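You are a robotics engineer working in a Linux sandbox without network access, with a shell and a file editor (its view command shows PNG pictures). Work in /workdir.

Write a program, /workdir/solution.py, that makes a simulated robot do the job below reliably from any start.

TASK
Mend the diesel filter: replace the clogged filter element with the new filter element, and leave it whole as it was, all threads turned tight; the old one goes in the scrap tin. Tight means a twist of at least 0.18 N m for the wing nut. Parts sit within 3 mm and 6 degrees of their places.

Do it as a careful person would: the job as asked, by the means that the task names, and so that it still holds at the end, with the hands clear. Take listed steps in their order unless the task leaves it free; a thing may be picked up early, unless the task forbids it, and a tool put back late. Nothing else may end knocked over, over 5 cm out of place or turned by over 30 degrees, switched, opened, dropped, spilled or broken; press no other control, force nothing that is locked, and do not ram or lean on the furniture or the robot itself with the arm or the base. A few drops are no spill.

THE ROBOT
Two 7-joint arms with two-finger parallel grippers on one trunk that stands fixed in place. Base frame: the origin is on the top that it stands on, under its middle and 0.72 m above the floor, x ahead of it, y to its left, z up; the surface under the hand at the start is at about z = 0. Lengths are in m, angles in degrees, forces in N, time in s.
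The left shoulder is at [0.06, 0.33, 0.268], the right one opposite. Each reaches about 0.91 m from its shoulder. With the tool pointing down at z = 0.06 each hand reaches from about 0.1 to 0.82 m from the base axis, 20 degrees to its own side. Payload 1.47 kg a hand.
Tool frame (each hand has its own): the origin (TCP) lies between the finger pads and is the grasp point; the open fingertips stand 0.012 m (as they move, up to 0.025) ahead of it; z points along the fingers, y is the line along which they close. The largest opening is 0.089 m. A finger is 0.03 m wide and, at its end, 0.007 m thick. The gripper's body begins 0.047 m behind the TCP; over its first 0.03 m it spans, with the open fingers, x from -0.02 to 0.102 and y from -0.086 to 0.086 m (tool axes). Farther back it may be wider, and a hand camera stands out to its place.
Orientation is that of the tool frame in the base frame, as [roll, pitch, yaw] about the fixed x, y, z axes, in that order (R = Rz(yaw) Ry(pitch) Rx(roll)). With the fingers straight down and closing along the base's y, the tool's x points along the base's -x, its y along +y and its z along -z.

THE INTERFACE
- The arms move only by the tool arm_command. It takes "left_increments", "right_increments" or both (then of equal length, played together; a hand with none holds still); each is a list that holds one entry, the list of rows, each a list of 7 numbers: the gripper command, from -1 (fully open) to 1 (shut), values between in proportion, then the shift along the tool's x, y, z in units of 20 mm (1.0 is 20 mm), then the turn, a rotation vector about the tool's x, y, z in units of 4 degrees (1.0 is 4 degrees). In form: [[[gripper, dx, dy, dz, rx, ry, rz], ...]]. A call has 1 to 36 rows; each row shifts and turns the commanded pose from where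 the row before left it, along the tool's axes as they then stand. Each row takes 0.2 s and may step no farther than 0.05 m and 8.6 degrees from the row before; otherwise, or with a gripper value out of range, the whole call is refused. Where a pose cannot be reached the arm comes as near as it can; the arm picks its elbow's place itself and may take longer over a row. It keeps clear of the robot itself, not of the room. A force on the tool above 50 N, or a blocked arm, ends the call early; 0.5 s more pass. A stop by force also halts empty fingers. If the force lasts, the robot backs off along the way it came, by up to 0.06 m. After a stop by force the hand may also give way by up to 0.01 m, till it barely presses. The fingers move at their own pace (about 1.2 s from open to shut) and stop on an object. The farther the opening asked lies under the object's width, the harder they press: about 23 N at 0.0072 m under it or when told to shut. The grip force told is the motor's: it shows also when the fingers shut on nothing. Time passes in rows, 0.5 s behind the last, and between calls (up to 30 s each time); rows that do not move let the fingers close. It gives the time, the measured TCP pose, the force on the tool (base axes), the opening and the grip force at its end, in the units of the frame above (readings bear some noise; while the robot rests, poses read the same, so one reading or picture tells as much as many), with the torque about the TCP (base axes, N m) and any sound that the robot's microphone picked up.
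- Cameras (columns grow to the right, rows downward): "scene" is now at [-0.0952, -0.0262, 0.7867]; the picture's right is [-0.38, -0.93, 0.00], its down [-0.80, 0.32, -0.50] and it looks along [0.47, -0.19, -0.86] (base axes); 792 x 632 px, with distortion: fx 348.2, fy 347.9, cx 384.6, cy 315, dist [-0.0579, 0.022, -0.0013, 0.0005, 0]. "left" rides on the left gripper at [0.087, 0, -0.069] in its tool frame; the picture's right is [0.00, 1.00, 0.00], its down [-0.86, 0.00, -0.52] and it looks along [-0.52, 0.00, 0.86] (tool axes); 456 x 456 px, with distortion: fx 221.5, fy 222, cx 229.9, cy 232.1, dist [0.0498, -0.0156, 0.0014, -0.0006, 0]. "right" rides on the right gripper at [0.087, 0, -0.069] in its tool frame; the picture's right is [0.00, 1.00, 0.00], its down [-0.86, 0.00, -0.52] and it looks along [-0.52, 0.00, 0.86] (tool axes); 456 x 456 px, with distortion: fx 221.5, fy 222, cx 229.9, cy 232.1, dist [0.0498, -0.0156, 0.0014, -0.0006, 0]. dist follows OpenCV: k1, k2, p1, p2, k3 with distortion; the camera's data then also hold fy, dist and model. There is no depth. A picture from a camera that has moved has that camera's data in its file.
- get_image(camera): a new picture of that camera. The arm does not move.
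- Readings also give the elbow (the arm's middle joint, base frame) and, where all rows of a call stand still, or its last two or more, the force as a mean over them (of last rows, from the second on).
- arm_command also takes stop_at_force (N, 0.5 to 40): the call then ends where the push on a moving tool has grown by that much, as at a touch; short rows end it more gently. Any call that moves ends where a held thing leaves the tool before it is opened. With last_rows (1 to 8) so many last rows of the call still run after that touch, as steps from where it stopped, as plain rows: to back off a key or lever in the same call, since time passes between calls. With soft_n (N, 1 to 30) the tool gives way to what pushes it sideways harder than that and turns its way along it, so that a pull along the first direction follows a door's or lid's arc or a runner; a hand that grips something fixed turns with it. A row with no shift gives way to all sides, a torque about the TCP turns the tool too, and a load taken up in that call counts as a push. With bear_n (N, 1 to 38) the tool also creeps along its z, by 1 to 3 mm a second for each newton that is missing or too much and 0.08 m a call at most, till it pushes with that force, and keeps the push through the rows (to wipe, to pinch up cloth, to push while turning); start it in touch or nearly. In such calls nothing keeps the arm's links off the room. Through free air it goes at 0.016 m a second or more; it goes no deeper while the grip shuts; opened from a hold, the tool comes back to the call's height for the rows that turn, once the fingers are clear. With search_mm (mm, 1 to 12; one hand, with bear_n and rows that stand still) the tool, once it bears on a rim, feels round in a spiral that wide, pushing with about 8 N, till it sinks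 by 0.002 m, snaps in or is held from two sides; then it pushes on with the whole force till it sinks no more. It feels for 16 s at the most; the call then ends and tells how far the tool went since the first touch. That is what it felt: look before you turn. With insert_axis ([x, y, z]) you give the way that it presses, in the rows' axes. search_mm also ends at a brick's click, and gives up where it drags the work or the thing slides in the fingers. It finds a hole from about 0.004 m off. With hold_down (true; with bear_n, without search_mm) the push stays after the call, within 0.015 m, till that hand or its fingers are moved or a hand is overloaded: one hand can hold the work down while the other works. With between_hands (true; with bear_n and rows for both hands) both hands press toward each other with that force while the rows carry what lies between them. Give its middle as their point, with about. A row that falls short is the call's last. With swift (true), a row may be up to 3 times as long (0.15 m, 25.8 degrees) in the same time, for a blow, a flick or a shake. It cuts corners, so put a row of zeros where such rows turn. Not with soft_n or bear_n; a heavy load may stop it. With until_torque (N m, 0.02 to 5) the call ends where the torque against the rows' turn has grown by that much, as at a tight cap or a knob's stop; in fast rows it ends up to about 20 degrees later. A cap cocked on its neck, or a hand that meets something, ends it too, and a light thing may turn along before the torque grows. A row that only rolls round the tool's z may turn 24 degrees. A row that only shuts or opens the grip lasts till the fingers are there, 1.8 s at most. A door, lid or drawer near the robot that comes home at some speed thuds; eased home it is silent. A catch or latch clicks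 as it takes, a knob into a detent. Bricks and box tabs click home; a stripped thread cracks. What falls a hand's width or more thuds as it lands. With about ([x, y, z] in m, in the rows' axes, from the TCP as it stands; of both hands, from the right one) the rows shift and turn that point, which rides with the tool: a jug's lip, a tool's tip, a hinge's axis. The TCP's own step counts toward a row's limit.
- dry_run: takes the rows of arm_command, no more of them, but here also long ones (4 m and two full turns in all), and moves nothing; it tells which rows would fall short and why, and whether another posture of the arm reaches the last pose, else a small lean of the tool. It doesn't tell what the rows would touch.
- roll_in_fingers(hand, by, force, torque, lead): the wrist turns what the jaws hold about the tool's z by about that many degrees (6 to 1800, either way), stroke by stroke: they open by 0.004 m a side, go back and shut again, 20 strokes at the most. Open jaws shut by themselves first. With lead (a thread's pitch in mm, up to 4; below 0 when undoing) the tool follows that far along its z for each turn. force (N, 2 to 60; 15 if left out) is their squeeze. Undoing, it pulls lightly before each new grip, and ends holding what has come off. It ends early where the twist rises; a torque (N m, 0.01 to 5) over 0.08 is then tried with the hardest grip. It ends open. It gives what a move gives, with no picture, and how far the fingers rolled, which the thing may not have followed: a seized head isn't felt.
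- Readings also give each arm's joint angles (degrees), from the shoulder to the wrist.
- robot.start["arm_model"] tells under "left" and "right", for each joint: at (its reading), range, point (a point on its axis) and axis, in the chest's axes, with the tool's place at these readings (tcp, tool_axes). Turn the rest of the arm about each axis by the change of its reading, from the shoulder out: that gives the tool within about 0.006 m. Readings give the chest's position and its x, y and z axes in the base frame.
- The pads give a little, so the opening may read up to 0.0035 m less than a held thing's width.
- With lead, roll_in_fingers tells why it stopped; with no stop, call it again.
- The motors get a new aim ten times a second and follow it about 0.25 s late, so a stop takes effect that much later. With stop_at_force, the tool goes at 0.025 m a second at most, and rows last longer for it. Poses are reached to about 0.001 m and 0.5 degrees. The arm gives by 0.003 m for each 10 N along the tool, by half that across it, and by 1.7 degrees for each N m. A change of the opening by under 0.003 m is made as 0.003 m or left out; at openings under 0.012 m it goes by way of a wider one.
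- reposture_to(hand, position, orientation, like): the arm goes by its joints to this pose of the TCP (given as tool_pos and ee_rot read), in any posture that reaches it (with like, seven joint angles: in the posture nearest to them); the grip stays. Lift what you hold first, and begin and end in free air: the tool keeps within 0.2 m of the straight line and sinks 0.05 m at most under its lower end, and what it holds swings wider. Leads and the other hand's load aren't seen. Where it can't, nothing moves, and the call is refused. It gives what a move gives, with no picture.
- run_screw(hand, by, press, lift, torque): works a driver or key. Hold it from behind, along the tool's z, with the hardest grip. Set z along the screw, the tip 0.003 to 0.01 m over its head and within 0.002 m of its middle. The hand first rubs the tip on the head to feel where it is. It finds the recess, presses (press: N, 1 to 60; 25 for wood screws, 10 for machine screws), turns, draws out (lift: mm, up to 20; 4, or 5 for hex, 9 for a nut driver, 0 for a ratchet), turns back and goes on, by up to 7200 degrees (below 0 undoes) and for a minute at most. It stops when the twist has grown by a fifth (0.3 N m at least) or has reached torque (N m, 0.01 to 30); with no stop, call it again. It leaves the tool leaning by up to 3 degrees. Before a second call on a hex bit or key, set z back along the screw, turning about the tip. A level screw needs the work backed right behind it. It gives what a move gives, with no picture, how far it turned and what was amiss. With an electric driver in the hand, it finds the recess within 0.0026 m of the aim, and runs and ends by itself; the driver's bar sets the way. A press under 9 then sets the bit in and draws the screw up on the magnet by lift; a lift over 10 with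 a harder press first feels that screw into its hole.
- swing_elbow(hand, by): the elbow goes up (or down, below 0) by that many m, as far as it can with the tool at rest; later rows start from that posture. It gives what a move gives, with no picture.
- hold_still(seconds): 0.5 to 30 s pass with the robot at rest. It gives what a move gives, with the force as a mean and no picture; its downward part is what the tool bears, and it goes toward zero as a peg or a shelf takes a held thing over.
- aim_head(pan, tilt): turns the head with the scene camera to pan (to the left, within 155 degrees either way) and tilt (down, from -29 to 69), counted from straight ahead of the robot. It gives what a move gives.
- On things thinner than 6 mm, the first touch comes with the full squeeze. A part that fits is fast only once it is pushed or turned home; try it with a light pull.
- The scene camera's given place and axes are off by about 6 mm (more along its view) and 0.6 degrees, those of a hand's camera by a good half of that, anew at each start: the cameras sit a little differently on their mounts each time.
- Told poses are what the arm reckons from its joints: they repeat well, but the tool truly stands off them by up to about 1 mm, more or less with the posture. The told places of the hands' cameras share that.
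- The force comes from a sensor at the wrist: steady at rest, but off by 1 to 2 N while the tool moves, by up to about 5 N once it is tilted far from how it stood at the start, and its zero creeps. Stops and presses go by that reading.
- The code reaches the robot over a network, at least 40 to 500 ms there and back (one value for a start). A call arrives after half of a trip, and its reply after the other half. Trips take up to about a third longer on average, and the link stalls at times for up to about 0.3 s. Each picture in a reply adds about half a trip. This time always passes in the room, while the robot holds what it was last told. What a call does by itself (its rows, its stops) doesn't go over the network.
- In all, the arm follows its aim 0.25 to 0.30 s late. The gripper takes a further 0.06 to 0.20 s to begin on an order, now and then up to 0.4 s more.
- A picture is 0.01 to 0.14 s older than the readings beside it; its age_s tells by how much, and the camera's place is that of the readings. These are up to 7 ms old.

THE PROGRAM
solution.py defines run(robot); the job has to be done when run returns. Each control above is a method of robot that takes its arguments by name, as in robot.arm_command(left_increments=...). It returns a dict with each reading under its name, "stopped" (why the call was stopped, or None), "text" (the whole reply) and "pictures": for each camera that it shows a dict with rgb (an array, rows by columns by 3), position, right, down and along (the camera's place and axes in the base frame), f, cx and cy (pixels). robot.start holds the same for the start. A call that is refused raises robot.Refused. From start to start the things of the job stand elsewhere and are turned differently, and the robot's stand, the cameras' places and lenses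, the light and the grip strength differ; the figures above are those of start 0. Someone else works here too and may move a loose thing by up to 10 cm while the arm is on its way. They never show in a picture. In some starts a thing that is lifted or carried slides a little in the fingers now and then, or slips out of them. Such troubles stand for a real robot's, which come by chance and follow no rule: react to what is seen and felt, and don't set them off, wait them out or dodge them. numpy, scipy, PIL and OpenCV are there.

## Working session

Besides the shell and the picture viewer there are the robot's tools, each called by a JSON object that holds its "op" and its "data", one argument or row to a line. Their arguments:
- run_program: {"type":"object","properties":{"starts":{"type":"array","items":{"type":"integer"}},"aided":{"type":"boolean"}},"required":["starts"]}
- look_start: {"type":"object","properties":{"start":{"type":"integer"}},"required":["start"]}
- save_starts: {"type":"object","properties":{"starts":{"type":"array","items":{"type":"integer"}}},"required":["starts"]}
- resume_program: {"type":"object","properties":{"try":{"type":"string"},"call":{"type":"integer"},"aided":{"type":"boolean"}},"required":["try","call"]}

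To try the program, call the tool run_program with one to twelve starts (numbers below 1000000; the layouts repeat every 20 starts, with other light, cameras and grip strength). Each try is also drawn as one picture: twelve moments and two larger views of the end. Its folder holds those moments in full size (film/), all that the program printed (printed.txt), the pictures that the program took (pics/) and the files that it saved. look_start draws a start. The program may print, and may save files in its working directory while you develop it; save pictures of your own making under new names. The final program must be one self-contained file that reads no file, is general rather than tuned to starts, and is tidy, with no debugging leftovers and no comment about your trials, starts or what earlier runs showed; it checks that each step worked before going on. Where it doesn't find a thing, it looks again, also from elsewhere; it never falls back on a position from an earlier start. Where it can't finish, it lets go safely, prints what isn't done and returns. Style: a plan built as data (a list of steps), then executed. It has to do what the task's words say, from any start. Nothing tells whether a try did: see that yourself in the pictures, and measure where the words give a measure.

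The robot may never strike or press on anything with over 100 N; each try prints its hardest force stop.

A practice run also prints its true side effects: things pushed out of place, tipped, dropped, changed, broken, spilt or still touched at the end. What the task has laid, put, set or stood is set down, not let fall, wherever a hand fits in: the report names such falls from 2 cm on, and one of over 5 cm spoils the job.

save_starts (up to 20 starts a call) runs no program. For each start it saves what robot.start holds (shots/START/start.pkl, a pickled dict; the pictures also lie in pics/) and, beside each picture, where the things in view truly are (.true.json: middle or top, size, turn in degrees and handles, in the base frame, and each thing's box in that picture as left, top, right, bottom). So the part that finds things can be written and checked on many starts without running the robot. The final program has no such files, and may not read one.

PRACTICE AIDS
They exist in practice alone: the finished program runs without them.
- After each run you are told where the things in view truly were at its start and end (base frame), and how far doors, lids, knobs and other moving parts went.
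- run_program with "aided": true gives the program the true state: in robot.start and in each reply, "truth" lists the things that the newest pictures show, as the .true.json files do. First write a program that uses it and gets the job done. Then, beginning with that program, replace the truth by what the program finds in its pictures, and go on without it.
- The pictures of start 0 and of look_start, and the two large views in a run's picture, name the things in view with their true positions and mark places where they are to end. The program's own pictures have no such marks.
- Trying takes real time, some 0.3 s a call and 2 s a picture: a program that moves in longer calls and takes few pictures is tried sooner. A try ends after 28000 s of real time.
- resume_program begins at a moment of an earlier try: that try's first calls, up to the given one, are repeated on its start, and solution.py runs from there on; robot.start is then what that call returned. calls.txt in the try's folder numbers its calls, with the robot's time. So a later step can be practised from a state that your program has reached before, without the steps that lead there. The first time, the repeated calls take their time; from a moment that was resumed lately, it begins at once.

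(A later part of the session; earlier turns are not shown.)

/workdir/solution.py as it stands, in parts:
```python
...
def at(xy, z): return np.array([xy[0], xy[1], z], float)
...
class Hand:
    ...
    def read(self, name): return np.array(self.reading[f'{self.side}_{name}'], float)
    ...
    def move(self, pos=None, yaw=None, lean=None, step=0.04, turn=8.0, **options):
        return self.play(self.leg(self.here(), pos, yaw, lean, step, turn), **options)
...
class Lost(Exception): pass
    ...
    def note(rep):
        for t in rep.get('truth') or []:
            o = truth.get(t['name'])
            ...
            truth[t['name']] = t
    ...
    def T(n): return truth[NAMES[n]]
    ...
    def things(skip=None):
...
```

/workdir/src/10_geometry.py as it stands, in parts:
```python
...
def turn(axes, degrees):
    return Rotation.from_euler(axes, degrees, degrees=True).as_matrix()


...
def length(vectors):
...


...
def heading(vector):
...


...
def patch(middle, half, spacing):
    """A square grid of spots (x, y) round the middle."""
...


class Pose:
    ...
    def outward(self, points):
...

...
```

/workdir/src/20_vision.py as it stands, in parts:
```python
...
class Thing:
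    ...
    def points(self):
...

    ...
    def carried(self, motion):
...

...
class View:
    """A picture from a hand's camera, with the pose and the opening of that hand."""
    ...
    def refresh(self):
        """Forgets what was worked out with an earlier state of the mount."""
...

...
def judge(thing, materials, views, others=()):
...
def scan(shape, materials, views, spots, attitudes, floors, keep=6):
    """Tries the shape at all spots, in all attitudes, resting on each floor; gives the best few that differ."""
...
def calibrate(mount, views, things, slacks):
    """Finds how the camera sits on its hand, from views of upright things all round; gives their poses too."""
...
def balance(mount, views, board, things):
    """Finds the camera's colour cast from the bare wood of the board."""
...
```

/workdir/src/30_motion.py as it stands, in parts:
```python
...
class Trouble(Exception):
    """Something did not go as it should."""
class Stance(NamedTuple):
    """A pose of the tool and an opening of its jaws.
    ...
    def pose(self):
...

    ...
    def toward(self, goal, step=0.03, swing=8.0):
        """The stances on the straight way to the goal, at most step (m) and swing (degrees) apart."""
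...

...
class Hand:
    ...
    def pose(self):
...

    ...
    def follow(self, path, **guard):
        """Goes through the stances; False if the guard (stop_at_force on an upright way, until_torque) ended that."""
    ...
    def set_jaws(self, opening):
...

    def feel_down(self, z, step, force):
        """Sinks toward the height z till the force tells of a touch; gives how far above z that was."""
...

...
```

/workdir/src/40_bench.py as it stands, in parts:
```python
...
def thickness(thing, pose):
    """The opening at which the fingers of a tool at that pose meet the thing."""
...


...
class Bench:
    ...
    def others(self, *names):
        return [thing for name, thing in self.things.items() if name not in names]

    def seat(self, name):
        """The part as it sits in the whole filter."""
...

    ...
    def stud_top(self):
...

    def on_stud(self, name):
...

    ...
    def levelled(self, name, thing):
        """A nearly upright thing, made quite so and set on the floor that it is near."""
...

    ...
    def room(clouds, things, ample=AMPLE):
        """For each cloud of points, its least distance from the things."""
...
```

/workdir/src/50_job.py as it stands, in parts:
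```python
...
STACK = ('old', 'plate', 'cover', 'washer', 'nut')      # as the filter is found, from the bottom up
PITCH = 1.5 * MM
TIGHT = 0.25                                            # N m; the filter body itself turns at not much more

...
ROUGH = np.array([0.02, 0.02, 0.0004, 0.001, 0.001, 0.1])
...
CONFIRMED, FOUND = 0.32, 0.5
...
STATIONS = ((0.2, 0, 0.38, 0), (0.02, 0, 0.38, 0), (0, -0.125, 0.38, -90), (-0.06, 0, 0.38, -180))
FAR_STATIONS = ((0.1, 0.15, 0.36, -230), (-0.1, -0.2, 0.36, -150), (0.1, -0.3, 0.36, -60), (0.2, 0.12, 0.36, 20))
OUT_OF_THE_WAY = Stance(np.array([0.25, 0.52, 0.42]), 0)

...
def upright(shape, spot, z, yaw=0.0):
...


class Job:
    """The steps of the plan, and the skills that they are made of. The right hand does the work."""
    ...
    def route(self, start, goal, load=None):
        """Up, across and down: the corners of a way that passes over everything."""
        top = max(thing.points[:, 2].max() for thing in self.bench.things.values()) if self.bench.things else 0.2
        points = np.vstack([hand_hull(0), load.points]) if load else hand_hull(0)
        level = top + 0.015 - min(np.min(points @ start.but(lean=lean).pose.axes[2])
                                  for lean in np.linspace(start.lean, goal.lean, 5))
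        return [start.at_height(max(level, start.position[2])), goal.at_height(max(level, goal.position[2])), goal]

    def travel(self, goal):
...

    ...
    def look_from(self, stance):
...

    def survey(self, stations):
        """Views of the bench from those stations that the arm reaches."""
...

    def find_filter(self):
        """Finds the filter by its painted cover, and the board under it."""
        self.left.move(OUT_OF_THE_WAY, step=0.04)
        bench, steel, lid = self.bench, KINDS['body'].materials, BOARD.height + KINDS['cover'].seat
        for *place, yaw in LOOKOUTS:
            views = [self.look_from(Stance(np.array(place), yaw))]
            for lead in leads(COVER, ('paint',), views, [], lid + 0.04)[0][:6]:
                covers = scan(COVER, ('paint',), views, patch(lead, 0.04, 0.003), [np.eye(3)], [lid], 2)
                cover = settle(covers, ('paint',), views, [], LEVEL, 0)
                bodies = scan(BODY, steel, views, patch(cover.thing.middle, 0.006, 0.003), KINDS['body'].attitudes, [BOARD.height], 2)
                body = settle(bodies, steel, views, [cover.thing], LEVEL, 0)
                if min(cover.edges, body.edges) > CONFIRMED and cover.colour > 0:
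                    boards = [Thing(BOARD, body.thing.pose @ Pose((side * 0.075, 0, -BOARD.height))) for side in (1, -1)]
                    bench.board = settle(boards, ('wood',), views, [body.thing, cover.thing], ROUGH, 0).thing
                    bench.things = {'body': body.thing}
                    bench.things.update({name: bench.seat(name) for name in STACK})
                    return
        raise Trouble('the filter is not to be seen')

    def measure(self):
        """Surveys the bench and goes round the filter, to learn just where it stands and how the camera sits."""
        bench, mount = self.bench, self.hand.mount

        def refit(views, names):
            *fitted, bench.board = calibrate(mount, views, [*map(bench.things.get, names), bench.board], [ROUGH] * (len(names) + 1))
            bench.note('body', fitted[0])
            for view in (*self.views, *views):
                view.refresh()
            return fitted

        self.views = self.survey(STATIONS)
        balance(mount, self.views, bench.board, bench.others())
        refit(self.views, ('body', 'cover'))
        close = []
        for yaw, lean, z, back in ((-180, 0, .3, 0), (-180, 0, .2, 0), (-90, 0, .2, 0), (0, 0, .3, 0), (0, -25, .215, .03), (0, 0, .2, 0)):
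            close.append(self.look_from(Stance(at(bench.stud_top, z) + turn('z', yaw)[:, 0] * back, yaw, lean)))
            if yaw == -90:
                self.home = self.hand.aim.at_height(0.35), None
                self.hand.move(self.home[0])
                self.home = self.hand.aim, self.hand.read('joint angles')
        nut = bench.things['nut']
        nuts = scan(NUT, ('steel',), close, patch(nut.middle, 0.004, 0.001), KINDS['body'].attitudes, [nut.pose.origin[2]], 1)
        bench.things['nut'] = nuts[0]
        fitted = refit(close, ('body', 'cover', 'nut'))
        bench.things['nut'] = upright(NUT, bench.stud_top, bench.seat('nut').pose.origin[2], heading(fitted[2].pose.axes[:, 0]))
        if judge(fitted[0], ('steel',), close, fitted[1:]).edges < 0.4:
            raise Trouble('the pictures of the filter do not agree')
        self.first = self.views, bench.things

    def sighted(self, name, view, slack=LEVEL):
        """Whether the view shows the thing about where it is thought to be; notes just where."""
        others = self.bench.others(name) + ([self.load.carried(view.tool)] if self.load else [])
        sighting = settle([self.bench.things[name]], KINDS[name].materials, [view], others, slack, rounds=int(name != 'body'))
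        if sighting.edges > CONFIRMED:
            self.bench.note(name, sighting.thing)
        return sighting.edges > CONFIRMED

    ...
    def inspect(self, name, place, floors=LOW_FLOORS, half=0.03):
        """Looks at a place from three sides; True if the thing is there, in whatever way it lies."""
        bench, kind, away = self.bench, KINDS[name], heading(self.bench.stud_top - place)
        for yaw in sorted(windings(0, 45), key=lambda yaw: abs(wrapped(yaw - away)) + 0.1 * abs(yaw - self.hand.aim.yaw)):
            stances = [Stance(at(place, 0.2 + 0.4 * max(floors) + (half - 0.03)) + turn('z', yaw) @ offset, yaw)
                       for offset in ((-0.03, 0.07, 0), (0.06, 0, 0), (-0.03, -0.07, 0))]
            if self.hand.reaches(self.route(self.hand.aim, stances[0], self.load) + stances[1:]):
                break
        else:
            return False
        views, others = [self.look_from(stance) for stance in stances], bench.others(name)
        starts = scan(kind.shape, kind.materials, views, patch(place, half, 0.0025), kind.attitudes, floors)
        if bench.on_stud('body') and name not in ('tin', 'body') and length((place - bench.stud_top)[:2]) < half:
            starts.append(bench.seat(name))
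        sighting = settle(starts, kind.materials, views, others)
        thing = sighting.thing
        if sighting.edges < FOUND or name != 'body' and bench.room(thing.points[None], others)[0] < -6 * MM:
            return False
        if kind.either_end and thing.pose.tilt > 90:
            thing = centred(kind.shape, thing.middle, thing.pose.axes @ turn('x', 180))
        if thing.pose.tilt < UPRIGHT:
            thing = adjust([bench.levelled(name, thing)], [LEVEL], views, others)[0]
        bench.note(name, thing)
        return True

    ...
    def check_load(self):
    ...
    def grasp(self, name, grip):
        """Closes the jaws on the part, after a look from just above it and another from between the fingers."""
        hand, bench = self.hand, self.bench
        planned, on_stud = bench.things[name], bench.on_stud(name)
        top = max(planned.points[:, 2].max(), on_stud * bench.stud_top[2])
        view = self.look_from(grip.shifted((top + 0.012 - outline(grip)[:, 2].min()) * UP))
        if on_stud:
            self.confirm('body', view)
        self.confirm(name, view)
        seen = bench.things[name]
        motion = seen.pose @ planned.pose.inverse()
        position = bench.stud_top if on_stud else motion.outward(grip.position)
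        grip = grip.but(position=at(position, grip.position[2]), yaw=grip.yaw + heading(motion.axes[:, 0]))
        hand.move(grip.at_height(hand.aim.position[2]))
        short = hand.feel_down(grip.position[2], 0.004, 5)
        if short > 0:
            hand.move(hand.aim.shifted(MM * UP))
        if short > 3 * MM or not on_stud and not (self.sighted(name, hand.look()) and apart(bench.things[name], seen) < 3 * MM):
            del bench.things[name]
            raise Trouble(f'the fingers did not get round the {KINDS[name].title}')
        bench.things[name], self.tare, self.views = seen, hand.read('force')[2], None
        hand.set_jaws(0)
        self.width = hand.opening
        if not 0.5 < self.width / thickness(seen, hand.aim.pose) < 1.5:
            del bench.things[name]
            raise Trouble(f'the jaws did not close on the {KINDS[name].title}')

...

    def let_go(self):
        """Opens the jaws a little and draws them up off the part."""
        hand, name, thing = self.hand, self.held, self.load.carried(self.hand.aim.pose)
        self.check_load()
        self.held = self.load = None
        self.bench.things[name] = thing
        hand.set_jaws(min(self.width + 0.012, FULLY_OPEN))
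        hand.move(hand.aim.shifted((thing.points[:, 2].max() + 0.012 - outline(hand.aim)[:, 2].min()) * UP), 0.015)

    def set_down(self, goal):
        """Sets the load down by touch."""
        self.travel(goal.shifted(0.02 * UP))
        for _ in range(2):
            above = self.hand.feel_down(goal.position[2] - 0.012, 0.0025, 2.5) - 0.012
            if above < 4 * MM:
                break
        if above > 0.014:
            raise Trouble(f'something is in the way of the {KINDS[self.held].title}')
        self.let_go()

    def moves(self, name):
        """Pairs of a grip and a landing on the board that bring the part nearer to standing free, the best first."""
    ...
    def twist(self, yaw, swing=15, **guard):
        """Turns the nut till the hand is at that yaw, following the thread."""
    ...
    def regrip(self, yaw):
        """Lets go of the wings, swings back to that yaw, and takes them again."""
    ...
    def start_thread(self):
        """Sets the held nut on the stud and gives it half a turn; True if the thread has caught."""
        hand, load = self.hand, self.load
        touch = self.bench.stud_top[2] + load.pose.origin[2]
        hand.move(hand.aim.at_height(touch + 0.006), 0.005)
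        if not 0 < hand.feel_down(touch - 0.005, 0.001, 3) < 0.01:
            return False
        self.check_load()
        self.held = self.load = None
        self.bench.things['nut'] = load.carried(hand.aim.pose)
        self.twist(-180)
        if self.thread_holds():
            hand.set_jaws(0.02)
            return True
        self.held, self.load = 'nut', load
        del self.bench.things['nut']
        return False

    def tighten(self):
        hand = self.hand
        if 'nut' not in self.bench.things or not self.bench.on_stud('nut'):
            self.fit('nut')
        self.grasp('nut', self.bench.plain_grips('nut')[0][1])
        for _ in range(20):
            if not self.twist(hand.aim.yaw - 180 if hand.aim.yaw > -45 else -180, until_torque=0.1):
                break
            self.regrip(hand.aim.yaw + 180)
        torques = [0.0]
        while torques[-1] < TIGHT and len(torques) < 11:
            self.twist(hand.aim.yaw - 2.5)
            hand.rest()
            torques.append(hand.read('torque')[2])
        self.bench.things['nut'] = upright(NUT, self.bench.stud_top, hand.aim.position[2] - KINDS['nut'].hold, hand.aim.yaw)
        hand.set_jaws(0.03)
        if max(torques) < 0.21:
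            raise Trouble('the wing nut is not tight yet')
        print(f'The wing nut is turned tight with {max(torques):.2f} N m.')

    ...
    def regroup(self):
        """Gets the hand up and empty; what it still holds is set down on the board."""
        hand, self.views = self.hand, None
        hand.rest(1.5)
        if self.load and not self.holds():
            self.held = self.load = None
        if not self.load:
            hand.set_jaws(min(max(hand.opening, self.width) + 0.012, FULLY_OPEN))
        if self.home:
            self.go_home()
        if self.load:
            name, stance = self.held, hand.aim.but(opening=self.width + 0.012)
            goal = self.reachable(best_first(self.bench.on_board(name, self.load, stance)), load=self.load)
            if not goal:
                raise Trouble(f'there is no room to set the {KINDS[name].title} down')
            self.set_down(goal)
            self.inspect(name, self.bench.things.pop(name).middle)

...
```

```bash
cd /workdir; python3 - <<'E'
p='src/50_job.py'; s=open(p).read()
def rep(a,b,n=1):
    global s
    assert s.count(a)>=1,a
    s=s.replace(a,b)
rep("""        top = max(thing.points[:, 2].max() for thing in self.bench.things.values()) if self.bench.things else 0.2
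""","""        top = max([0 if load else TALLEST] + [thing.points[:, 2].max() for thing in self.bench.others()])
""")
rep("PITCH = 1.5 * MM\n","TALLEST = BOARD.height + BODY.height + NUT.height       # nothing on the board can stand higher\nPITCH = 1.5 * MM\n")
a=s.index("    def measure(self):"); b=s.index("    def sighted(")
s=s[:a]+'''    def recalibrate(self, views, names):
        """Fits the camera's mount, the board and these parts of the filter to the views; gives the parts."""
        bench = self.bench
        *parts, board = calibrate(self.hand.mount, views, [*map(bench.things.get, names), bench.board],
                                  [ROUGH] * len(names) + [ROUGH + [0, 0, 0.003, 0, 0, 0]])
        bench.board = upright(BOARD, board.middle, 0, heading(board.pose.axes[:, 0]))
        bench.note('body', bench.levelled('body', parts[0]))
        for view in (*self.views, *views):
            view.refresh()
        return parts

    def measure(self):
        """Surveys the bench and goes round the filter, to learn just where it stands and how the camera sits."""
        bench = self.bench
        self.travel(Stance(at(bench.board.middle, 0.35), -90))
        self.home, self.views = (self.hand.aim, self.hand.read('joint angles')), self.survey(STATIONS)
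        balance(self.hand.mount, self.views, bench.board, bench.others())
        self.recalibrate(self.views, ('body', 'cover'))
        close = [self.look_from(Stance(at(bench.stud_top, z) + turn('z', yaw)[:, 0] * back, yaw, lean)) for yaw, lean, z, back in ROUND]
        self.recalibrate(close, ('body', 'cover'))
        z = bench.seat('nut').pose.origin[2]
        bench.things['nut'], = scan(NUT, ('steel',), close, patch(bench.stud_top, 0.002, 0.001), KINDS['body'].attitudes, [z], 1)
        body, cover, nut = self.recalibrate(close, ('body', 'cover', 'nut'))
        if judge(body, ('steel',), close, [cover]).edges < 0.4:
            raise Trouble('the pictures of the filter do not agree')
        bench.things['nut'] = upright(NUT, bench.stud_top, z, heading(nut.pose.axes[:, 0]))
        self.first = self.views, dict(bench.things)

'''+s[b:]
rep("OUT_OF_THE_WAY =","""# The views round the filter: yaw, lean, height, and how far back from the stud.
ROUND = ((-180, 0, 0.3, 0), (-180, 0, 0.2, 0), (-90, 0, 0.2, 0), (0, 0, 0.3, 0), (0, -25, 0.215, 0.03), (0, 0, 0.2, 0))
OUT_OF_THE_WAY =""")
rep("if bench.on_stud('body') and name not in","if name not in")
rep("""        if sighting.edges < FOUND or name != 'body' and bench.room(thing.points[None], others)[0] < -6 * MM:
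""","""        inside = thing.pose.outward(kind.shape.skin - 1.5 * MM * kind.shape.normals)
        if sighting.edges < FOUND or sighting.colour < -0.45 or np.mean(bench.room(inside[:, None], others) < 0) > 0.3:
""")
rep("        if short > 0:\n","        if short > 0.2 * MM:\n")
rep("thickness(seen, hand.aim.pose)","thickness(seen, grip.pose)")
rep('''    def let_go(self):
        """Opens the jaws a little and draws them up off the part."""
        hand, name, thing = self.hand, self.held, self.load.carried(self.hand.aim.pose)
        self.check_load()
        self.held = self.load = None
        self.bench.things[name] = thing
''','''    def let_go(self, thing):
        """Opens the jaws a little and draws them up off the load, which then stands as that thing."""
        hand = self.hand
        self.check_load()
        self.bench.things[self.held], self.held, self.load = thing, None, None
''')
rep("""        self.let_go()

    def moves""","""        self.let_go(self.load.carried(goal.pose))

    def moves""")
rep("""        self.let_go()
        self.bench.things[name] = self.bench.seat(name)
""","""        self.let_go(self.bench.seat(name))
""")
rep("self.bench.things['nut'] = load.carried(hand.aim.pose)\n","self.bench.things['nut'] = upright(NUT, self.bench.stud_top, self.bench.stud_top[2] - PITCH / 2)\n")
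rep("""self.twist(hand.aim.yaw - 180 if hand.aim.yaw > -45 else -180, until_torque=0.1):
                break
            self.regrip(hand.aim.yaw + 180)""","""self.twist(-180, until_torque=0.1):
                break
            self.regrip(0)""")
rep("        if not self.load:\n            hand.set_jaws","        if not self.load and hand.aim.opening == 0:\n            hand.set_jaws")
rep("if not 0 < hand.feel_down(touch - 0.005, 0.001, 3) < 0.01:","if not 0.2 * MM < hand.feel_down(touch - 0.005, 0.001, 3) < 0.01:")
open(p,'w').write(s)
E
cat > dev/harness.py <<'E'


# ---------------------------------------------------------------- DEV HARNESS
import builtins, pickle, traceback, time as _time
DROPS = 0
_log = None; _T = {}; _S = dict(t=0, n=0, step='', troubles=[], job=None, hist=[])
_NM = dict(nut='wing nut', washer='copper washer', cover='filter cover', plate='pressure plate', old='clogged filter element', new='new filter element', tin='scrap tin', body='filter body')
def print(*a):
    t = ' '.join(str(x) for x in a); _log.write(f"[{_S['t']:.0f}] {t}\n"); _log.flush()
    if t.startswith(('Trouble', 'Not done', 'The ', 'DROP')): _S['troubles'].append(f"{_S['t']:.0f}:" + t.replace('Trouble: ', '').replace('the ', '')[:70])
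def _mm(v): return '(' + ' '.join(f'{x * 1e3:.1f}' for x in v) + ')'
def _err(name, thing):
    t = _T.get(_NM[name])
    return f" | true d={_mm(thing.middle - t['centre'])} tilt {t['tilt']}" if t else ''
def _pk(things): return {k: (t.pose.origin, t.pose.axes) for k, t in things.items()}
class _Robot:
    def __init__(self, r): self.r, self.start, self.Refused = r, r.start, r.Refused
    def __getattr__(self, name):
        def call(**kw):
            _S['calls'] = _S.get('calls', 0) + 1
            rep = getattr(self.r, name)(**kw); _S['t'] = rep.get('time_s', _S['t'])
            for t in rep.get('truth') or []: _T[t['name']] = t
            if name == 'dry_run':
                if 'fall short' in rep['text']: print('  dry', rep['text'][:140].replace('\n', ' '))
            elif name == 'get_image':
                j = _S['job']; pic = dict(rep['pictures'][kw['camera']]); pic['rgb'] = cv2.imencode('.png', np.asarray(pic['rgb']))[1]
                m = j.hand.mount
                pickle.dump(dict(pic=pic, truth=rep.get('truth'), all=dict(_T), rep={k: v for k, v in j.hand.reading.items() if k not in ('pictures', 'truth')}, things=_pk(j.bench.things), held=j.held,
                                 load=j.load and _pk(dict(l=j.load))['l'], board=j.bench.board and _pk(dict(l=j.bench.board))['l'], mount=(m.offset.origin, m.offset.axes, m.bias, m.seat and m.seat.origin, m.seat and m.seat.axes, m.gain)),
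                            open(f"{_S['n']:03d}_{_S['step']}.pk", 'wb')); _S['n'] += 1
            else:
                x = [l for l in rep['text'].split('\n') if not l.startswith(('left_', 'right_', 'time_s', 'chest', 'head', 'left joints', 'right joints', 'stops so', 'truth'))]
                if x: print('  #%d' % _S['calls'], ' | '.join(x).replace('the force on the tool changed by as much as was asked', 'TOUCH').split('; the commanded')[0][:170], rep['right_tool_pos'], rep['right_force'], 'w', rep['right_width'])
            return rep
        return call
_judged = []
_settle = settle
def settle(*a, **k):
    s = _settle(*a, **k); _judged.append(s); return s
def _wrap(cls, name, after=None, before=None):
    f = getattr(cls, name)
    def g(self, *a, **k):
        if before: before(self, *a, **k)
        r = f(self, *a, **k)
        if after: after(self, r, *a, **k)
        return r
    setattr(cls, name, g)
def _sg(name, s): return f"{name} e={s.edges:.2f} c={s.colour:.2f} x={s.extent:.0f} at {_mm(s.thing.middle)} tilt {s.thing.pose.tilt:.0f}" + _err(name, s.thing)
def _st(s): return f"{_mm(s.position)} y{s.yaw:.0f} l{s.lean:.0f} w{s.opening * 1e3:.0f}"
_wrap(Job, 'sighted', lambda j, r, name, *a: print(f"  sighted p{_S['n'] - 1}", r, _sg(name, _judged[-1])))
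_wrap(Job, 'inspect', lambda j, r, name, place, *a: print(f"  inspect p{_S['n'] - 1}", r, _mm(place), _sg(name, _judged[-1])))
_wrap(Job, 'grasp', lambda j, r, name, g: print('  grasped', name, _st(j.hand.aim), 'w', j.width), lambda j, name, g: print(' grasp', name, _st(g)))
_wrap(Job, 'set_down', None, lambda j, g: print(' set_down', j.held, _st(g)))
_wrap(Job, 'thread_holds', lambda j, r: print('  thread', r, _mm(j.hand.aim.position)))
_wrap(Job, 'line_up', lambda j, r, off: print(f"  line_up p{_S['n'] - 1}", _mm(off), 'load', _mm(j.load.pose.origin), _sg(j.held, _judged[-1]), 'aim-meas', _mm(j.hand.aim.position - j.hand.pose.origin)))
_wrap(Job, 'slide_on', lambda j, r: print('  slide_on', r))
_wrap(Job, 'find_filter', lambda j, r: print('  filter', [round(s.edges, 2) for s in _judged], _mm(j.bench.stud_top), _err('body', j.bench.things['body'])))
_wrap(Job, 'measure', lambda j, r: print('  measured', _mm(j.bench.stud_top), _err('body', j.bench.things['body']), 'nut', round(heading(j.bench.things['nut'].pose.axes[:, 0])), 'mount', _mm(j.hand.mount.offset.origin), j.hand.mount.gain.round(2)))
_wrap(Job, 'places', lambda j, r, name, *a: print('  places', name, [_mm(p[0][:2]) for p in r], _T.get(_NM[name], {}).get('centre')))
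_wrap(Hand, 'reposture', None, lambda h, *a: print('  REPOSTURE', h.read('joint angles')))
def _begin(j, action, *a):
    _S['job'] = j; _S['step'] = '_'.join([action.__name__.replace('g', 'x') if action.__name__ == 'g' else action.__name__, *a]); print('STEP', _S['step'], 'call', _S.get('calls'), 'cpu %.0f' % _time.process_time())
_wrap(Job, 'attempt', None, _begin)
_travel = Job.travel
def _dropping(j, goal):
    rng = _S['rng']
    if j.load and _S['drops'] > 0 and length((goal.position - j.hand.aim.position)[:2]) > 0.05 and rng.random() < 0.3:
        _S['drops'] -= 1; h = j.hand; a, b, c = j.route(h.aim, goal.but(opening=0), j.load); h.move(a); path = a.toward(b, 0.025); k = int(rng.integers(len(path)))
        print('DROP', j.held, k, len(path)); h.follow(path[:k] + [s.but(opening=min(j.width + 0.03, FULLY_OPEN)) for s in path[k:k + 3]]); h.set_jaws(0); j.check_load()
    _travel(j, goal)
Job.travel = _dropping
_run = run
def run(robot):
    global _log
    _log = open('log.txt', 'w'); cv2.setNumThreads(1)
    _S['rng'] = np.random.default_rng(int(abs(sum(robot.start['right_tool_pos']) * 1e4 + np.asarray(robot.start['pictures']['right']['rgb']).sum()))); _S['drops'] = DROPS
    for t in robot.start.get('truth') or []: _T[t['name']] = t
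    try: _run(_Robot(robot))
    except Exception: print('CRASH', traceback.format_exc()); _S['troubles'].append('CRASH ' + traceback.format_exc()[-200:])
    builtins.print(' | '.join(_S['troubles']), 't=%.0f' % _S['t'])
E
cat > build.sh <<'E'
#!/bin/bash
# usage: build.sh [dev [drops]]
cd /workdir; cat src/[0-9]*.py > solution.py
if [ "$1" = dev ]; then sed "s/^DROPS = 0/DROPS = ${2:-0}/" dev/harness.py >> solution.py; fi
python3 -m pyflakes solution.py 2>/dev/null; python3 -c "exec(open('/workdir/solution.py').read())" && wc -l solution.py
E
chmod +x build.sh; ./build.sh dev
cat > /tmp/f1.py <<'E'
exec(open('/workdir/dev/eng.py').read())
import json
for k in range(int(sys.argv[1]),20,2):
    st=pickle.load(open(f'/workdir/shots/{k}/start.pkl','rb'))
    class R: start=st
    j=Job(R); j.left.move=lambda *a,**k:None; v=View(st['pictures']['right'],j.hand.mount,j.hand.pose,j.hand.opening); j.look_from=lambda s:v
    d=json.load(open(glob.glob(f'/workdir/shots/{k}/pics/*scene.true.json')[0])); d=d if isinstance(d,list) else d['things']; T={x['name']:x for x in d}
    J=[]; s0=settle
    def settle(*a,**k): r=s0(*a,**k); J.append((round(r.edges,2),round(r.colour,2))); return r
    t0=time.time()
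    try: j.find_filter(); c=np.array(T['filter cover']['centre']); print(k,np.round((j.bench.stud_top-c)[:2]*1e3),round(heading(j.bench.things['body'].pose.axes[:,0])),np.round((j.bench.board.middle-c)[:2]*1e3),J,'%.0fs'%(time.time()-t0),flush=True)
    except Trouble as e: print(k,e,J[:12])
    settle=s0
E
python3 /tmp/f1.py 0 > /tmp/o0 2>&1 & python3 /tmp/f1.py 1 > /tmp/o1 2>&1; wait; cat /tmp/o0 /tmp/o1 | cut -c1-220
```

```text
1614 solution.py
0 [-4. -1.] 91 [ -4. -75.] [(0.56, 0.24), (0.65, -0.48), (0.57, 0.0)] 3s
2 [-6. -3.] 90 [ -5. -78.] [(0.66, 0.57), (0.72, -0.2), (0.69, 0.0)] 2s
4 [-2.  3.] 90 [  1. -75.] [(0.54, 0.55), (0.64, -0.14), (0.63, 0.0)] 2s
6 [-1. -1.] 90 [ -1. -77.] [(0.65, 0.54), (0.73, -0.12), (0.73, 0.0)] 2s
8 [-3.  5.] 91 [ -4. -68.] [(0.57, 0.51), (0.67, -0.44), (0.52, 0.0)] 2s
10 [-2. -5.] 90 [ -2. -80.] [(0.61, 0.49), (0.71, -0.17), (0.75, 0.0)] 2s
12 [ 7. -1.] 90 [  5. -76.] [(0.55, 0.45), (0.64, -0.27), (0.52, 0.0)] 2s
14 [-5.  3.] 90 [ -6. -73.] [(0.56, 0.56), (0.63, -0.2), (0.52, 0.0)] 2s
16 [-2.  2.] 90 [  0. -75.] [(0.22, -0.45), (0.25, -0.56), (0.63, 0.11), (0.65, -0.5), (0.6, 0.0)] 3s
18 [-5.  1.] 90 [ -4. -76.] [(0.57, 0.45), (0.69, -0.18), (0.68, 0.0)] 2s
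1 [-2. -3.] 90 [ -0. -78.] [(0.56, 0.44), (0.65, -0.48), (0.81, 0.0)] 3s
3 [ 4. -0.] 90 [  4. -75.] [(0.66, 0.37), (0.73, -0.4), (0.74, 0.0)] 2s
5 [ 0. -4.] 90 [  0. -79.] [(0.61, 0.51), (0.65, -0.21), (0.69, 0.0)] 2s
7 [-1.  2.] 90 [ -1. -74.] [(0.59, 0.57), (0.64, -0.17), (0.56, 0.0)] 2s
9 [-3.  2.] 90 [ -4. -73.] [(0.56, 0.6), (0.66, -0.14), (0.65, 0.0)] 2s
11 [-3.  1.] 90 [ -3. -75.] [(0.64, 0.57), (0.69, -0.14), (0.75, 0.0)] 2s
13 [-1.  5.] 90 [ -0. -69.] [(0.58, 0.56), (0.68, -0.31), (0.47, 0.0)] 2s
15 [-8. -6.] 91 [ -7. -81.] [(0.66, 0.42), (0.73, -0.5), (0.74, 0.0)] 2s
17 [ 5. -4.] 90 [  3. -79.] [(0.33, -0.37), (0.23, -0.76), (0.59, 0.05), (0.71, -0.26), (0.74, 0.0)] 3s
19 [-2. -1.] 90 [ -2. -76.] [(0.57, 0.51), (0.63, -0.21), (0.71, 0.0)] 2s
```

```bash
cd /workdir; sed -i 's/if min(cover.edges, body.edges) > CONFIRMED and cover.colour > 0:/if min(cover.edges, body.edges) > 0.45:/; s/sighting.colour < -0.45/sighting.colour < -0.6/' src/50_job.py; ./build.sh dev
```

```text
1614 solution.py
```

{"op": "run_program", "data": {
  "starts": [101,102,118],
  "aided": true
}}

```text
start 101: the program ran to its end; ended at 783 s after 437 calls; force stops 0; side effects: none; picture: runs/014_start101/film.png
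truly, at the start (base frame, m): new filter element middle [0.514, -0.031, 0.025], turned -86.0 degrees; filter cover middle [0.3, 0.141, 0.106], turned -90.0 degrees; copper washer middle [0.3, 0.141, 0.143], turned -90.0 degrees; wing nut middle [0.3, 0.141, 0.157], turned -90.0 degrees; scrap tin middle [0.143, -0.044, 0.028], turned 94.0 degrees; rubber seal middle [0.379, -0.159, 0.033], turned -90.0 degrees; rubber seal middle [0.321, -0.159, 0.033], turned -90.0 degrees; filter body middle [0.3, 0.141, 0.084], turned -90.0 degrees; dust ring middle [0.379, -0.239, 0.033], turned -90.0 degrees; filter board middle [0.3, 0.066, 0.008], turned -90.0 degrees; rubber seal middle [0.263, -0.159, 0.033], turned -90.0 degrees; leaflet middle [0.742, -0.149, 0.133], turned -86.0 degrees; pebble middle [0.604, -0.166, 0.004], turned -71.0 degrees; dust ring middle [0.321, -0.239, 0.033], turned -90.0 degrees; pebble middle [0.6, -0.227, 0.005], turned 53.0 degrees; rubber seal middle [0.205, -0.159, 0.033], turned -90.0 degrees
truly, at the end (base frame, m): new filter element middle [0.299, 0.142, 0.07], turned 100.0 degrees; filter cover middle [0.299, 0.141, 0.106], turned 148.0 degrees; copper washer middle [0.299, 0.141, 0.142], turned -120.0 degrees; wing nut middle [0.299, 0.141, 0.157], turned -103.0 degrees; clogged filter element middle [0.106, -0.042, 0.046], turned 104.0 degrees; scrap tin middle [0.114, -0.041, 0.025], turned 90.0 degrees; filter body middle [0.299, 0.141, 0.084], turned -90.0 degrees; filter board middle [0.3, 0.066, 0.008], turned -90.0 degrees; rubber seal middle [0.321, -0.159, 0.033], turned -90.0 degrees; rubber seal middle [0.263, -0.159, 0.033], turned -90.0 degrees; rubber seal middle [0.379, -0.159, 0.033], turned -90.0 degrees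; rubber seal middle [0.205, -0.159, 0.033], turned -90.0 degrees; dust ring middle [0.321, -0.239, 0.033], turned -90.0 degrees; dust ring middle [0.263, -0.239, 0.033], turned -90.0 degrees; dust ring middle [0.379, -0.239, 0.033], turned -90.0 degrees; dust ring middle [0.205, -0.239, 0.033], turned -90.0 degrees
truly, parts that move: ball stud turns from 0 (shut) to 22 (open) degrees: -0 at the start, -0 to -0 on the way, -0 at the end
753:The wing nut is turned tight with 0.25 N m. | 783:The filter is mended. t=783

start 102: the program ran to its end; ended at 739 s after 381 calls; force stops 0; side effects: none; picture: runs/014_start102/film.png
truly, at the start (base frame, m): new filter element middle [0.514, -0.126, 0.035], turned 54.0 degrees; filter cover middle [0.35, 0.041, 0.106], turned -90.0 degrees; copper washer middle [0.35, 0.041, 0.143], turned -90.0 degrees; wing nut middle [0.35, 0.041, 0.157], turned -90.0 degrees; scrap tin middle [0.257, -0.121, 0.033], turned 126.0 degrees; filter body middle [0.35, 0.041, 0.084], turned -90.0 degrees; rubber seal middle [0.371, -0.259, 0.033], turned -90.0 degrees; rubber seal middle [0.313, -0.259, 0.033], turned -90.0 degrees; filter board middle [0.35, -0.034, 0.008], turned -90.0 degrees; rubber seal middle [0.429, -0.259, 0.033], turned -90.0 degrees; rubber seal middle [0.255, -0.259, 0.033], turned -90.0 degrees; thick short bolt middle [0.502, 0.269, 0.011], turned 67.0 degrees; dust ring middle [0.371, -0.339, 0.033], turned -90.0 degrees; dust ring middle [0.313, -0.339, 0.033], turned -90.0 degrees; dust ring middle [0.429, -0.339, 0.033], turned -90.0 degrees; small nut middle [0.526, 0.287, 0.007], turned -30.0 degrees
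truly, at the end (base frame, m): new filter element middle [0.349, 0.042, 0.07], turned 46.0 degrees; filter cover middle [0.351, 0.042, 0.106], turned 148.0 degrees; copper washer middle [0.35, 0.042, 0.142], turned -130.0 degrees; wing nut middle [0.35, 0.042, 0.157], turned -109.0 degrees; clogged filter element middle [0.258, -0.119, 0.054], turned -90.0 degrees; scrap tin middle [0.257, -0.121, 0.033], turned 126.0 degrees; filter body middle [0.35, 0.042, 0.084], turned -92.0 degrees; filter board middle [0.35, -0.034, 0.008], turned -90.0 degrees; rubber seal middle [0.371, -0.259, 0.033], turned -90.0 degrees; rubber seal middle [0.313, -0.259, 0.033], turned -90.0 degrees; rubber seal middle [0.429, -0.259, 0.033], turned -90.0 degrees; rubber seal middle [0.255, -0.259, 0.033], turned -90.0 degrees; dust ring middle [0.371, -0.339, 0.033], turned -90.0 degrees; dust ring middle [0.313, -0.339, 0.033], turned -90.0 degrees; dust ring middle [0.429, -0.339, 0.033], turned -90.0 degrees
truly, parts that move: ball stud turns from 0 (shut) to 22 (open) degrees: -0 at the start, -0 to -0 on the way, -0 at the end
704:The wing nut is turned tight with 0.29 N m. | 738:The filter is mended. t=738

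start 118: the program ran to its end; ended at 997 s after 535 calls; force stops 0; side effects: none; picture: runs/014_start118/film.png
truly, at the start (base frame, m): new filter element middle [0.452, 0.013, 0.05], turned -66.0 degrees; filter cover middle [0.35, 0.191, 0.106], turned -90.0 degrees; copper washer middle [0.35, 0.191, 0.143], turned -90.0 degrees; wing nut middle [0.35, 0.191, 0.157], turned -90.0 degrees; scrap tin middle [0.235, 0.022, 0.033], turned 98.0 degrees; rubber seal middle [0.371, -0.109, 0.033], turned -90.0 degrees; rubber seal middle [0.429, -0.109, 0.033], turned -90.0 degrees; rubber seal middle [0.313, -0.109, 0.033], turned -90.0 degrees; filter board middle [0.35, 0.116, 0.008], turned -90.0 degrees; filter body middle [0.35, 0.191, 0.084], turned -90.0 degrees; rubber seal middle [0.255, -0.109, 0.033], turned -90.0 degrees; dust ring middle [0.371, -0.189, 0.033], turned -90.0 degrees; dust ring middle [0.429, -0.189, 0.033], turned -90.0 degrees; dust ring middle [0.313, -0.189, 0.033], turned -90.0 degrees; dust ring middle [0.255, -0.189, 0.033], turned -90.0 degrees; thick short bolt middle [0.502, 0.419, 0.011], turned 67.0 degrees
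truly, at the end (base frame, m): new filter element middle [0.349, 0.184, 0.07], turned 167.0 degrees; filter cover middle [0.349, 0.184, 0.106], turned 163.0 degrees; copper washer middle [0.349, 0.184, 0.142], turned -25.0 degrees; wing nut middle [0.349, 0.184, 0.157], turned -137.0 degrees; clogged filter element middle [0.236, 0.022, 0.054], turned -67.0 degrees; scrap tin middle [0.235, 0.022, 0.033], turned 98.0 degrees; filter body middle [0.349, 0.184, 0.084], turned -90.0 degrees; filter board middle [0.35, 0.116, 0.008], turned -90.0 degrees; rubber seal middle [0.371, -0.109, 0.033], turned -90.0 degrees; rubber seal middle [0.313, -0.109, 0.033], turned -90.0 degrees; rubber seal middle [0.429, -0.109, 0.033], turned -90.0 degrees; rubber seal middle [0.255, -0.109, 0.033], turned -90.0 degrees; dust ring middle [0.371, -0.189, 0.033], turned -90.0 degrees; dust ring middle [0.313, -0.189, 0.033], turned -90.0 degrees; dust ring middle [0.429, -0.189, 0.033], turned -90.0 degrees; dust ring middle [0.255, -0.189, 0.033], turned -90.0 degrees
truly, parts that move: ball stud turns from 0 (shut) to 22 (open) degrees: -0 at the start, -0 to -0 on the way, -0 at the end
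133:wing nut is stuck | 235:wing nut is stuck | 587:pressure plate has slipped out of hand | 965:The wing nut is turned tight with 0.25 N m. | 996:The filter is mended. t=996
```

```bash
cd /workdir; cut -c1-190 runs/014_start118/log.txt | head -90
```

```text
[0] STEP find_filter call None cpu 2
[3] STEP measure call 3 cpu 4
[9]   dry right hand would fall short: row 3, 4 (row 3: the arm is stretched; short by 0.048 m and 21.0 degrees; no clear posture reaches the last pos
[45] STEP locate_tin call 33 cpu 14
[45]   places tin ['(230.3 15.9)', '(245.3 25.9)', '(235.3 10.9)'] [0.235, 0.022, 0.033]
[70]   inspect p12 True (230.3 15.9 17.5) tin e=0.77 c=0.17 x=3025 at (234.8 22.1 33.2) tilt 0 | true d=(-0.2 0.1 0.2) tilt 0
[70] STEP clear_new call 46 cpu 23
[70]   places new ['(438.0 24.0)', '(546.0 -412.0)'] [0.452, 0.013, 0.05]
[93]   inspect p15 True (438.0 24.0 39.5) new e=0.78 c=0.19 x=1489 at (450.9 13.1 50.4) tilt 2 | true d=(-1.1 0.1 0.4) tilt 0
[93] STEP clear_nut call 60 cpu 30
[93]  grasp nut (349.9 191.1 183.0) y-90 l0 w20
[108]   sighted p16 True body e=0.71 c=-0.14 x=619 at (349.6 190.5 84.0) tilt 0 | true d=(-0.4 -0.5 -0.0) tilt 0
[108]   sighted p16 True nut e=0.73 c=-0.15 x=390 at (349.6 191.2 156.7) tilt 0 | true d=(-0.4 0.2 -0.3) tilt 0
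[114]   grasped nut (349.6 190.6 183.0) y-90 l0 w0 w 0.004
[119]   thread True (349.6 190.6 183.4)
[131]   thread False (349.6 190.6 184.2)
[132]   #77 stopped in row 3 (right hand): TOUCH [0.3475, 0.1891, 0.1843] [-4.3, -3.2, 1.7] w 0.004
[133] Trouble: the wing nut is stuck
[143]   REPOSTURE [-67.8 -21.5 110.5  84.   20.3  88.2 -46.4]
[146]   dry right hand would fall short: row 3, 4 (row 3: the arm is stretched; short by 0.056 m and 25.0 degrees; no clear posture reaches the last pos
[158]   places nut ['(349.6 190.6)', '(-50.0 -100.0)', '(-50.0 -266.0)', '(-50.0 -372.0)'] [0.349, 0.189, 0.158]
[170]   inspect p22 True (349.6 190.6 153.0) nut e=0.74 c=-0.28 x=1048 at (348.0 188.8 158.8) tilt 1 | true d=(-1.0 -0.2 0.8) tilt 0
[170]  grasp nut (348.4 188.8 183.1) y1 l0 w20
[188]   sighted p23 True body e=0.74 c=-0.10 x=787 at (348.6 189.0 84.0) tilt 0 | true d=(-0.4 0.0 -0.0) tilt 0
[188]   sighted p23 True nut e=0.73 c=-0.27 x=417 at (349.3 189.2 156.8) tilt 0 | true d=(0.3 0.2 -1.2) tilt 0
[194]   grasped nut (348.6 189.0 183.1) y2 l0 w0 w 0.004
[198]   thread True (348.6 189.0 183.1)
[210]   thread True (348.6 189.0 183.9)
[221]   thread True (348.6 189.0 184.6)
[232]   thread False (348.6 189.0 185.3)
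[234]   #125 stopped in row 3 (right hand): TOUCH [0.3477, 0.1874, 0.1857] [-3.1, -3.5, 2.1] w 0.004
[235] Trouble: the wing nut is stuck
[244]   REPOSTURE [ 31.1  11.5  30.3  84.4  -5.9  85.7 -28.6]
[246]   dry right hand would fall short: row 3, 4 (row 3: the arm is stretched; short by 0.056 m and 24.0 degrees; no clear posture reaches the last pos
[258]   places nut ['(348.6 189.0)', '(320.0 122.0)', '(262.0 46.0)', '(350.0 152.0)', '(-50.0 -266.0)', '(-50.0 -370.0)', '(-50.0 -96.0)'] [0.349, 0.187, 0.16]
[270]   inspect p29 True (348.6 189.0 153.0) nut e=0.74 c=-0.21 x=1045 at (348.3 187.3 161.0) tilt 0 | true d=(-0.7 0.3 1.0) tilt 0
[270]  grasp nut (348.3 187.3 187.2) y0 l0 w20
[288]   sighted p30 True body e=0.74 c=-0.19 x=748 at (348.7 187.2 84.0) tilt 0 | true d=(-0.3 0.2 0.0) tilt 0
[288]   sighted p30 True nut e=0.74 c=-0.21 x=408 at (347.9 187.3 161.0) tilt 0 | true d=(-1.1 0.3 1.0) tilt 0
[295]   grasped nut (348.7 187.2 187.2) y1 l0 w0 w 0.004
[299]   thread True (348.7 187.2 187.2)
[310]   thread True (348.7 187.2 188.0)
[321]   thread True (348.7 187.2 188.8)
[332]   thread True (348.7 187.2 189.6)
[344]   thread True (348.7 187.2 190.4)
[355]   thread False (348.7 187.2 191.2)
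[356]  set_down nut (250.2 173.0 53.0) y0 l0 w20
[363]   #184 stopped in row 10 (right hand): TOUCH [0.2495, 0.1735, 0.0547] [0.9, 0.4, 0.1] w 0.004
[366]   sighted p31 True nut e=0.70 c=-0.14 x=425 at (249.3 173.5 26.8) tilt 0 | true d=(0.3 0.5 -0.2) tilt 0
[366] STEP clear_washer call 188 cpu 67
[366]  grasp washer (348.7 187.2 165.7) y0 l0 w46
[372]   sighted p32 True body e=0.74 c=-0.22 x=881 at (348.4 187.5 84.0) tilt 0 | true d=(-0.6 0.5 0.0) tilt 0
[372]   sighted p32 True washer e=0.74 c=0.39 x=258 at (348.2 187.6 142.5) tilt 0 | true d=(-0.8 0.6 -0.5) tilt 0
[379]   grasped washer (348.4 187.5 165.7) y-8 l0 w0 w 0.0296
[381]  set_down washer (254.0 240.4 40.7) y0 l0 w46
[388]   #201 stopped in row 11 (right hand): TOUCH [0.2526, 0.2413, 0.0404] [0.3, 0.0, 0.2] w 0.0289
[390]   sighted p33 True washer e=0.83 c=0.38 x=303 at (253.2 240.9 17.5) tilt 0 | true d=(-0.8 -0.1 -0.5) tilt 0
[390] STEP clear_cover call 205 cpu 69
[390]  grasp cover (348.4 187.5 154.5) y0 l0 w40
[397]   sighted p34 True body e=0.75 c=-0.23 x=885 at (348.3 187.4 84.0) tilt 0 | true d=(-0.7 0.4 0.0) tilt 0
[397]   sighted p34 True cover e=0.66 c=0.54 x=1094 at (348.2 187.5 105.0) tilt 0 | true d=(-0.8 0.5 -1.0) tilt 0
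[405]   grasped cover (348.3 187.5 154.5) y-9 l0 w0 w 0.0236
[410]  set_down cover (350.5 45.0 99.0) y0 l0 w40
[416]   #218 stopped in row 9 (right hand): TOUCH [0.3498, 0.045, 0.1012] [0.4, 0.1, -2.2] w 0.0232
[419]   sighted p35 True cover e=0.69 c=0.52 x=1107 at (350.4 45.4 49.5) tilt 0 | true d=(-0.6 0.4 -0.5) tilt 0
[419] STEP clear_plate call 222 cpu 72
[419]  grasp plate (348.3 187.5 134.0) y0 l0 w36
[426]   sighted p36 True body e=0.77 c=-0.08 x=1356 at (348.3 187.3 84.0) tilt 0 | true d=(-0.7 0.3 0.0) tilt 0
[426]   sighted p36 True plate e=0.83 c=0.38 x=386 at (348.4 187.4 112.0) tilt 0 | true d=(-0.6 0.4 0.0) tilt 0
[434]   grasped plate (348.3 187.3 134.0) y0 l0 w0 w 0.0199
[437]  set_down plate (452.8 123.2 44.0) y-90 l0 w36
[446]   #235 stopped in row 10 (right hand): TOUCH [0.4515, 0.124, 0.0442] [0.5, 0.1, -0.8] w 0.0199
[448]   sighted p37 True plate e=0.77 c=0.62 x=488 at (451.8 123.8 22.0) tilt 0 | true d=(-0.2 0.8 0.0) tilt 0
[448] STEP scrap_old call 239 cpu 75
[464]   inspect p40 True (234.9 22.1 32.6) tin e=0.77 c=0.17 x=3044 at (234.8 21.9 33.1) tilt 0 | true d=(-0.2 -0.1 0.1) tilt 0
[464]  grasp old (348.3 187.3 110.0) y0 l0 w68
[474]   sighted p41 True body e=0.76 c=-0.09 x=1413 at (348.2 187.5 84.0) tilt 0 | true d=(-0.8 0.5 0.0) tilt 0
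[474]   sighted p41 True old e=0.68 c=0.65 x=429 at (348.3 187.5 70.0) tilt 0 | true d=(-0.7 0.5 0.0) tilt 0
[484]   grasped old (348.2 187.5 110.0) y-8 l0 w0 w 0.0511
[494]   sighted p42 True tin e=0.63 c=0.32 x=868 at (234.8 22.0 32.6) tilt 0 | true d=(-0.2 0.0 -0.4) tilt 0
[494]  set_down old (234.7 22.0 93.1) y8 l0 w63
[501]   #268 stopped in row 9 (right hand): TOUCH [0.2338, 0.0222, 0.0955] [0.4, -0.6, 0.0] w 0.0503
[516]   inspect p45 True (234.8 22.0 53.1) old e=0.79 c=0.72 x=1406 at (235.5 22.4 55.0) tilt 0 | true d=(-0.5 0.4 1.0) tilt 0
[516] STEP fit_new call 283 cpu 88
[516]  grasp new (452.1 13.0 90.0) y-240 l0 w68
[533]   sighted p46 True new e=0.73 c=0.42 x=724 at (452.2 12.8 50.1) tilt 0 | true d=(0.2 -0.2 0.1) tilt 0
[537]   sighted p47 True new e=0.72 c=0.44 x=802 at (451.3 13.8 50.1) tilt 0 | true d=(-0.7 0.8 0.1) tilt 0
[540]   grasped new (452.2 12.8 90.0) y-233 l0 w0 w 0.0507
[551]   sighted p48 True body e=0.74 c=0.01 x=1145 at (348.6 187.4 84.0) tilt 0 | true d=(-0.4 0.4 0.0) tilt 0
[553]   line_up p48 (0.0 0.0) load (0.4 0.4 74.5) new e=0.69 c=0.29 x=668 at (347.0 188.3 203.7) tilt 0 | true d=(-1.0 1.3 0.7) tilt 1 aim-meas (0.7 0.2 0.0)
```

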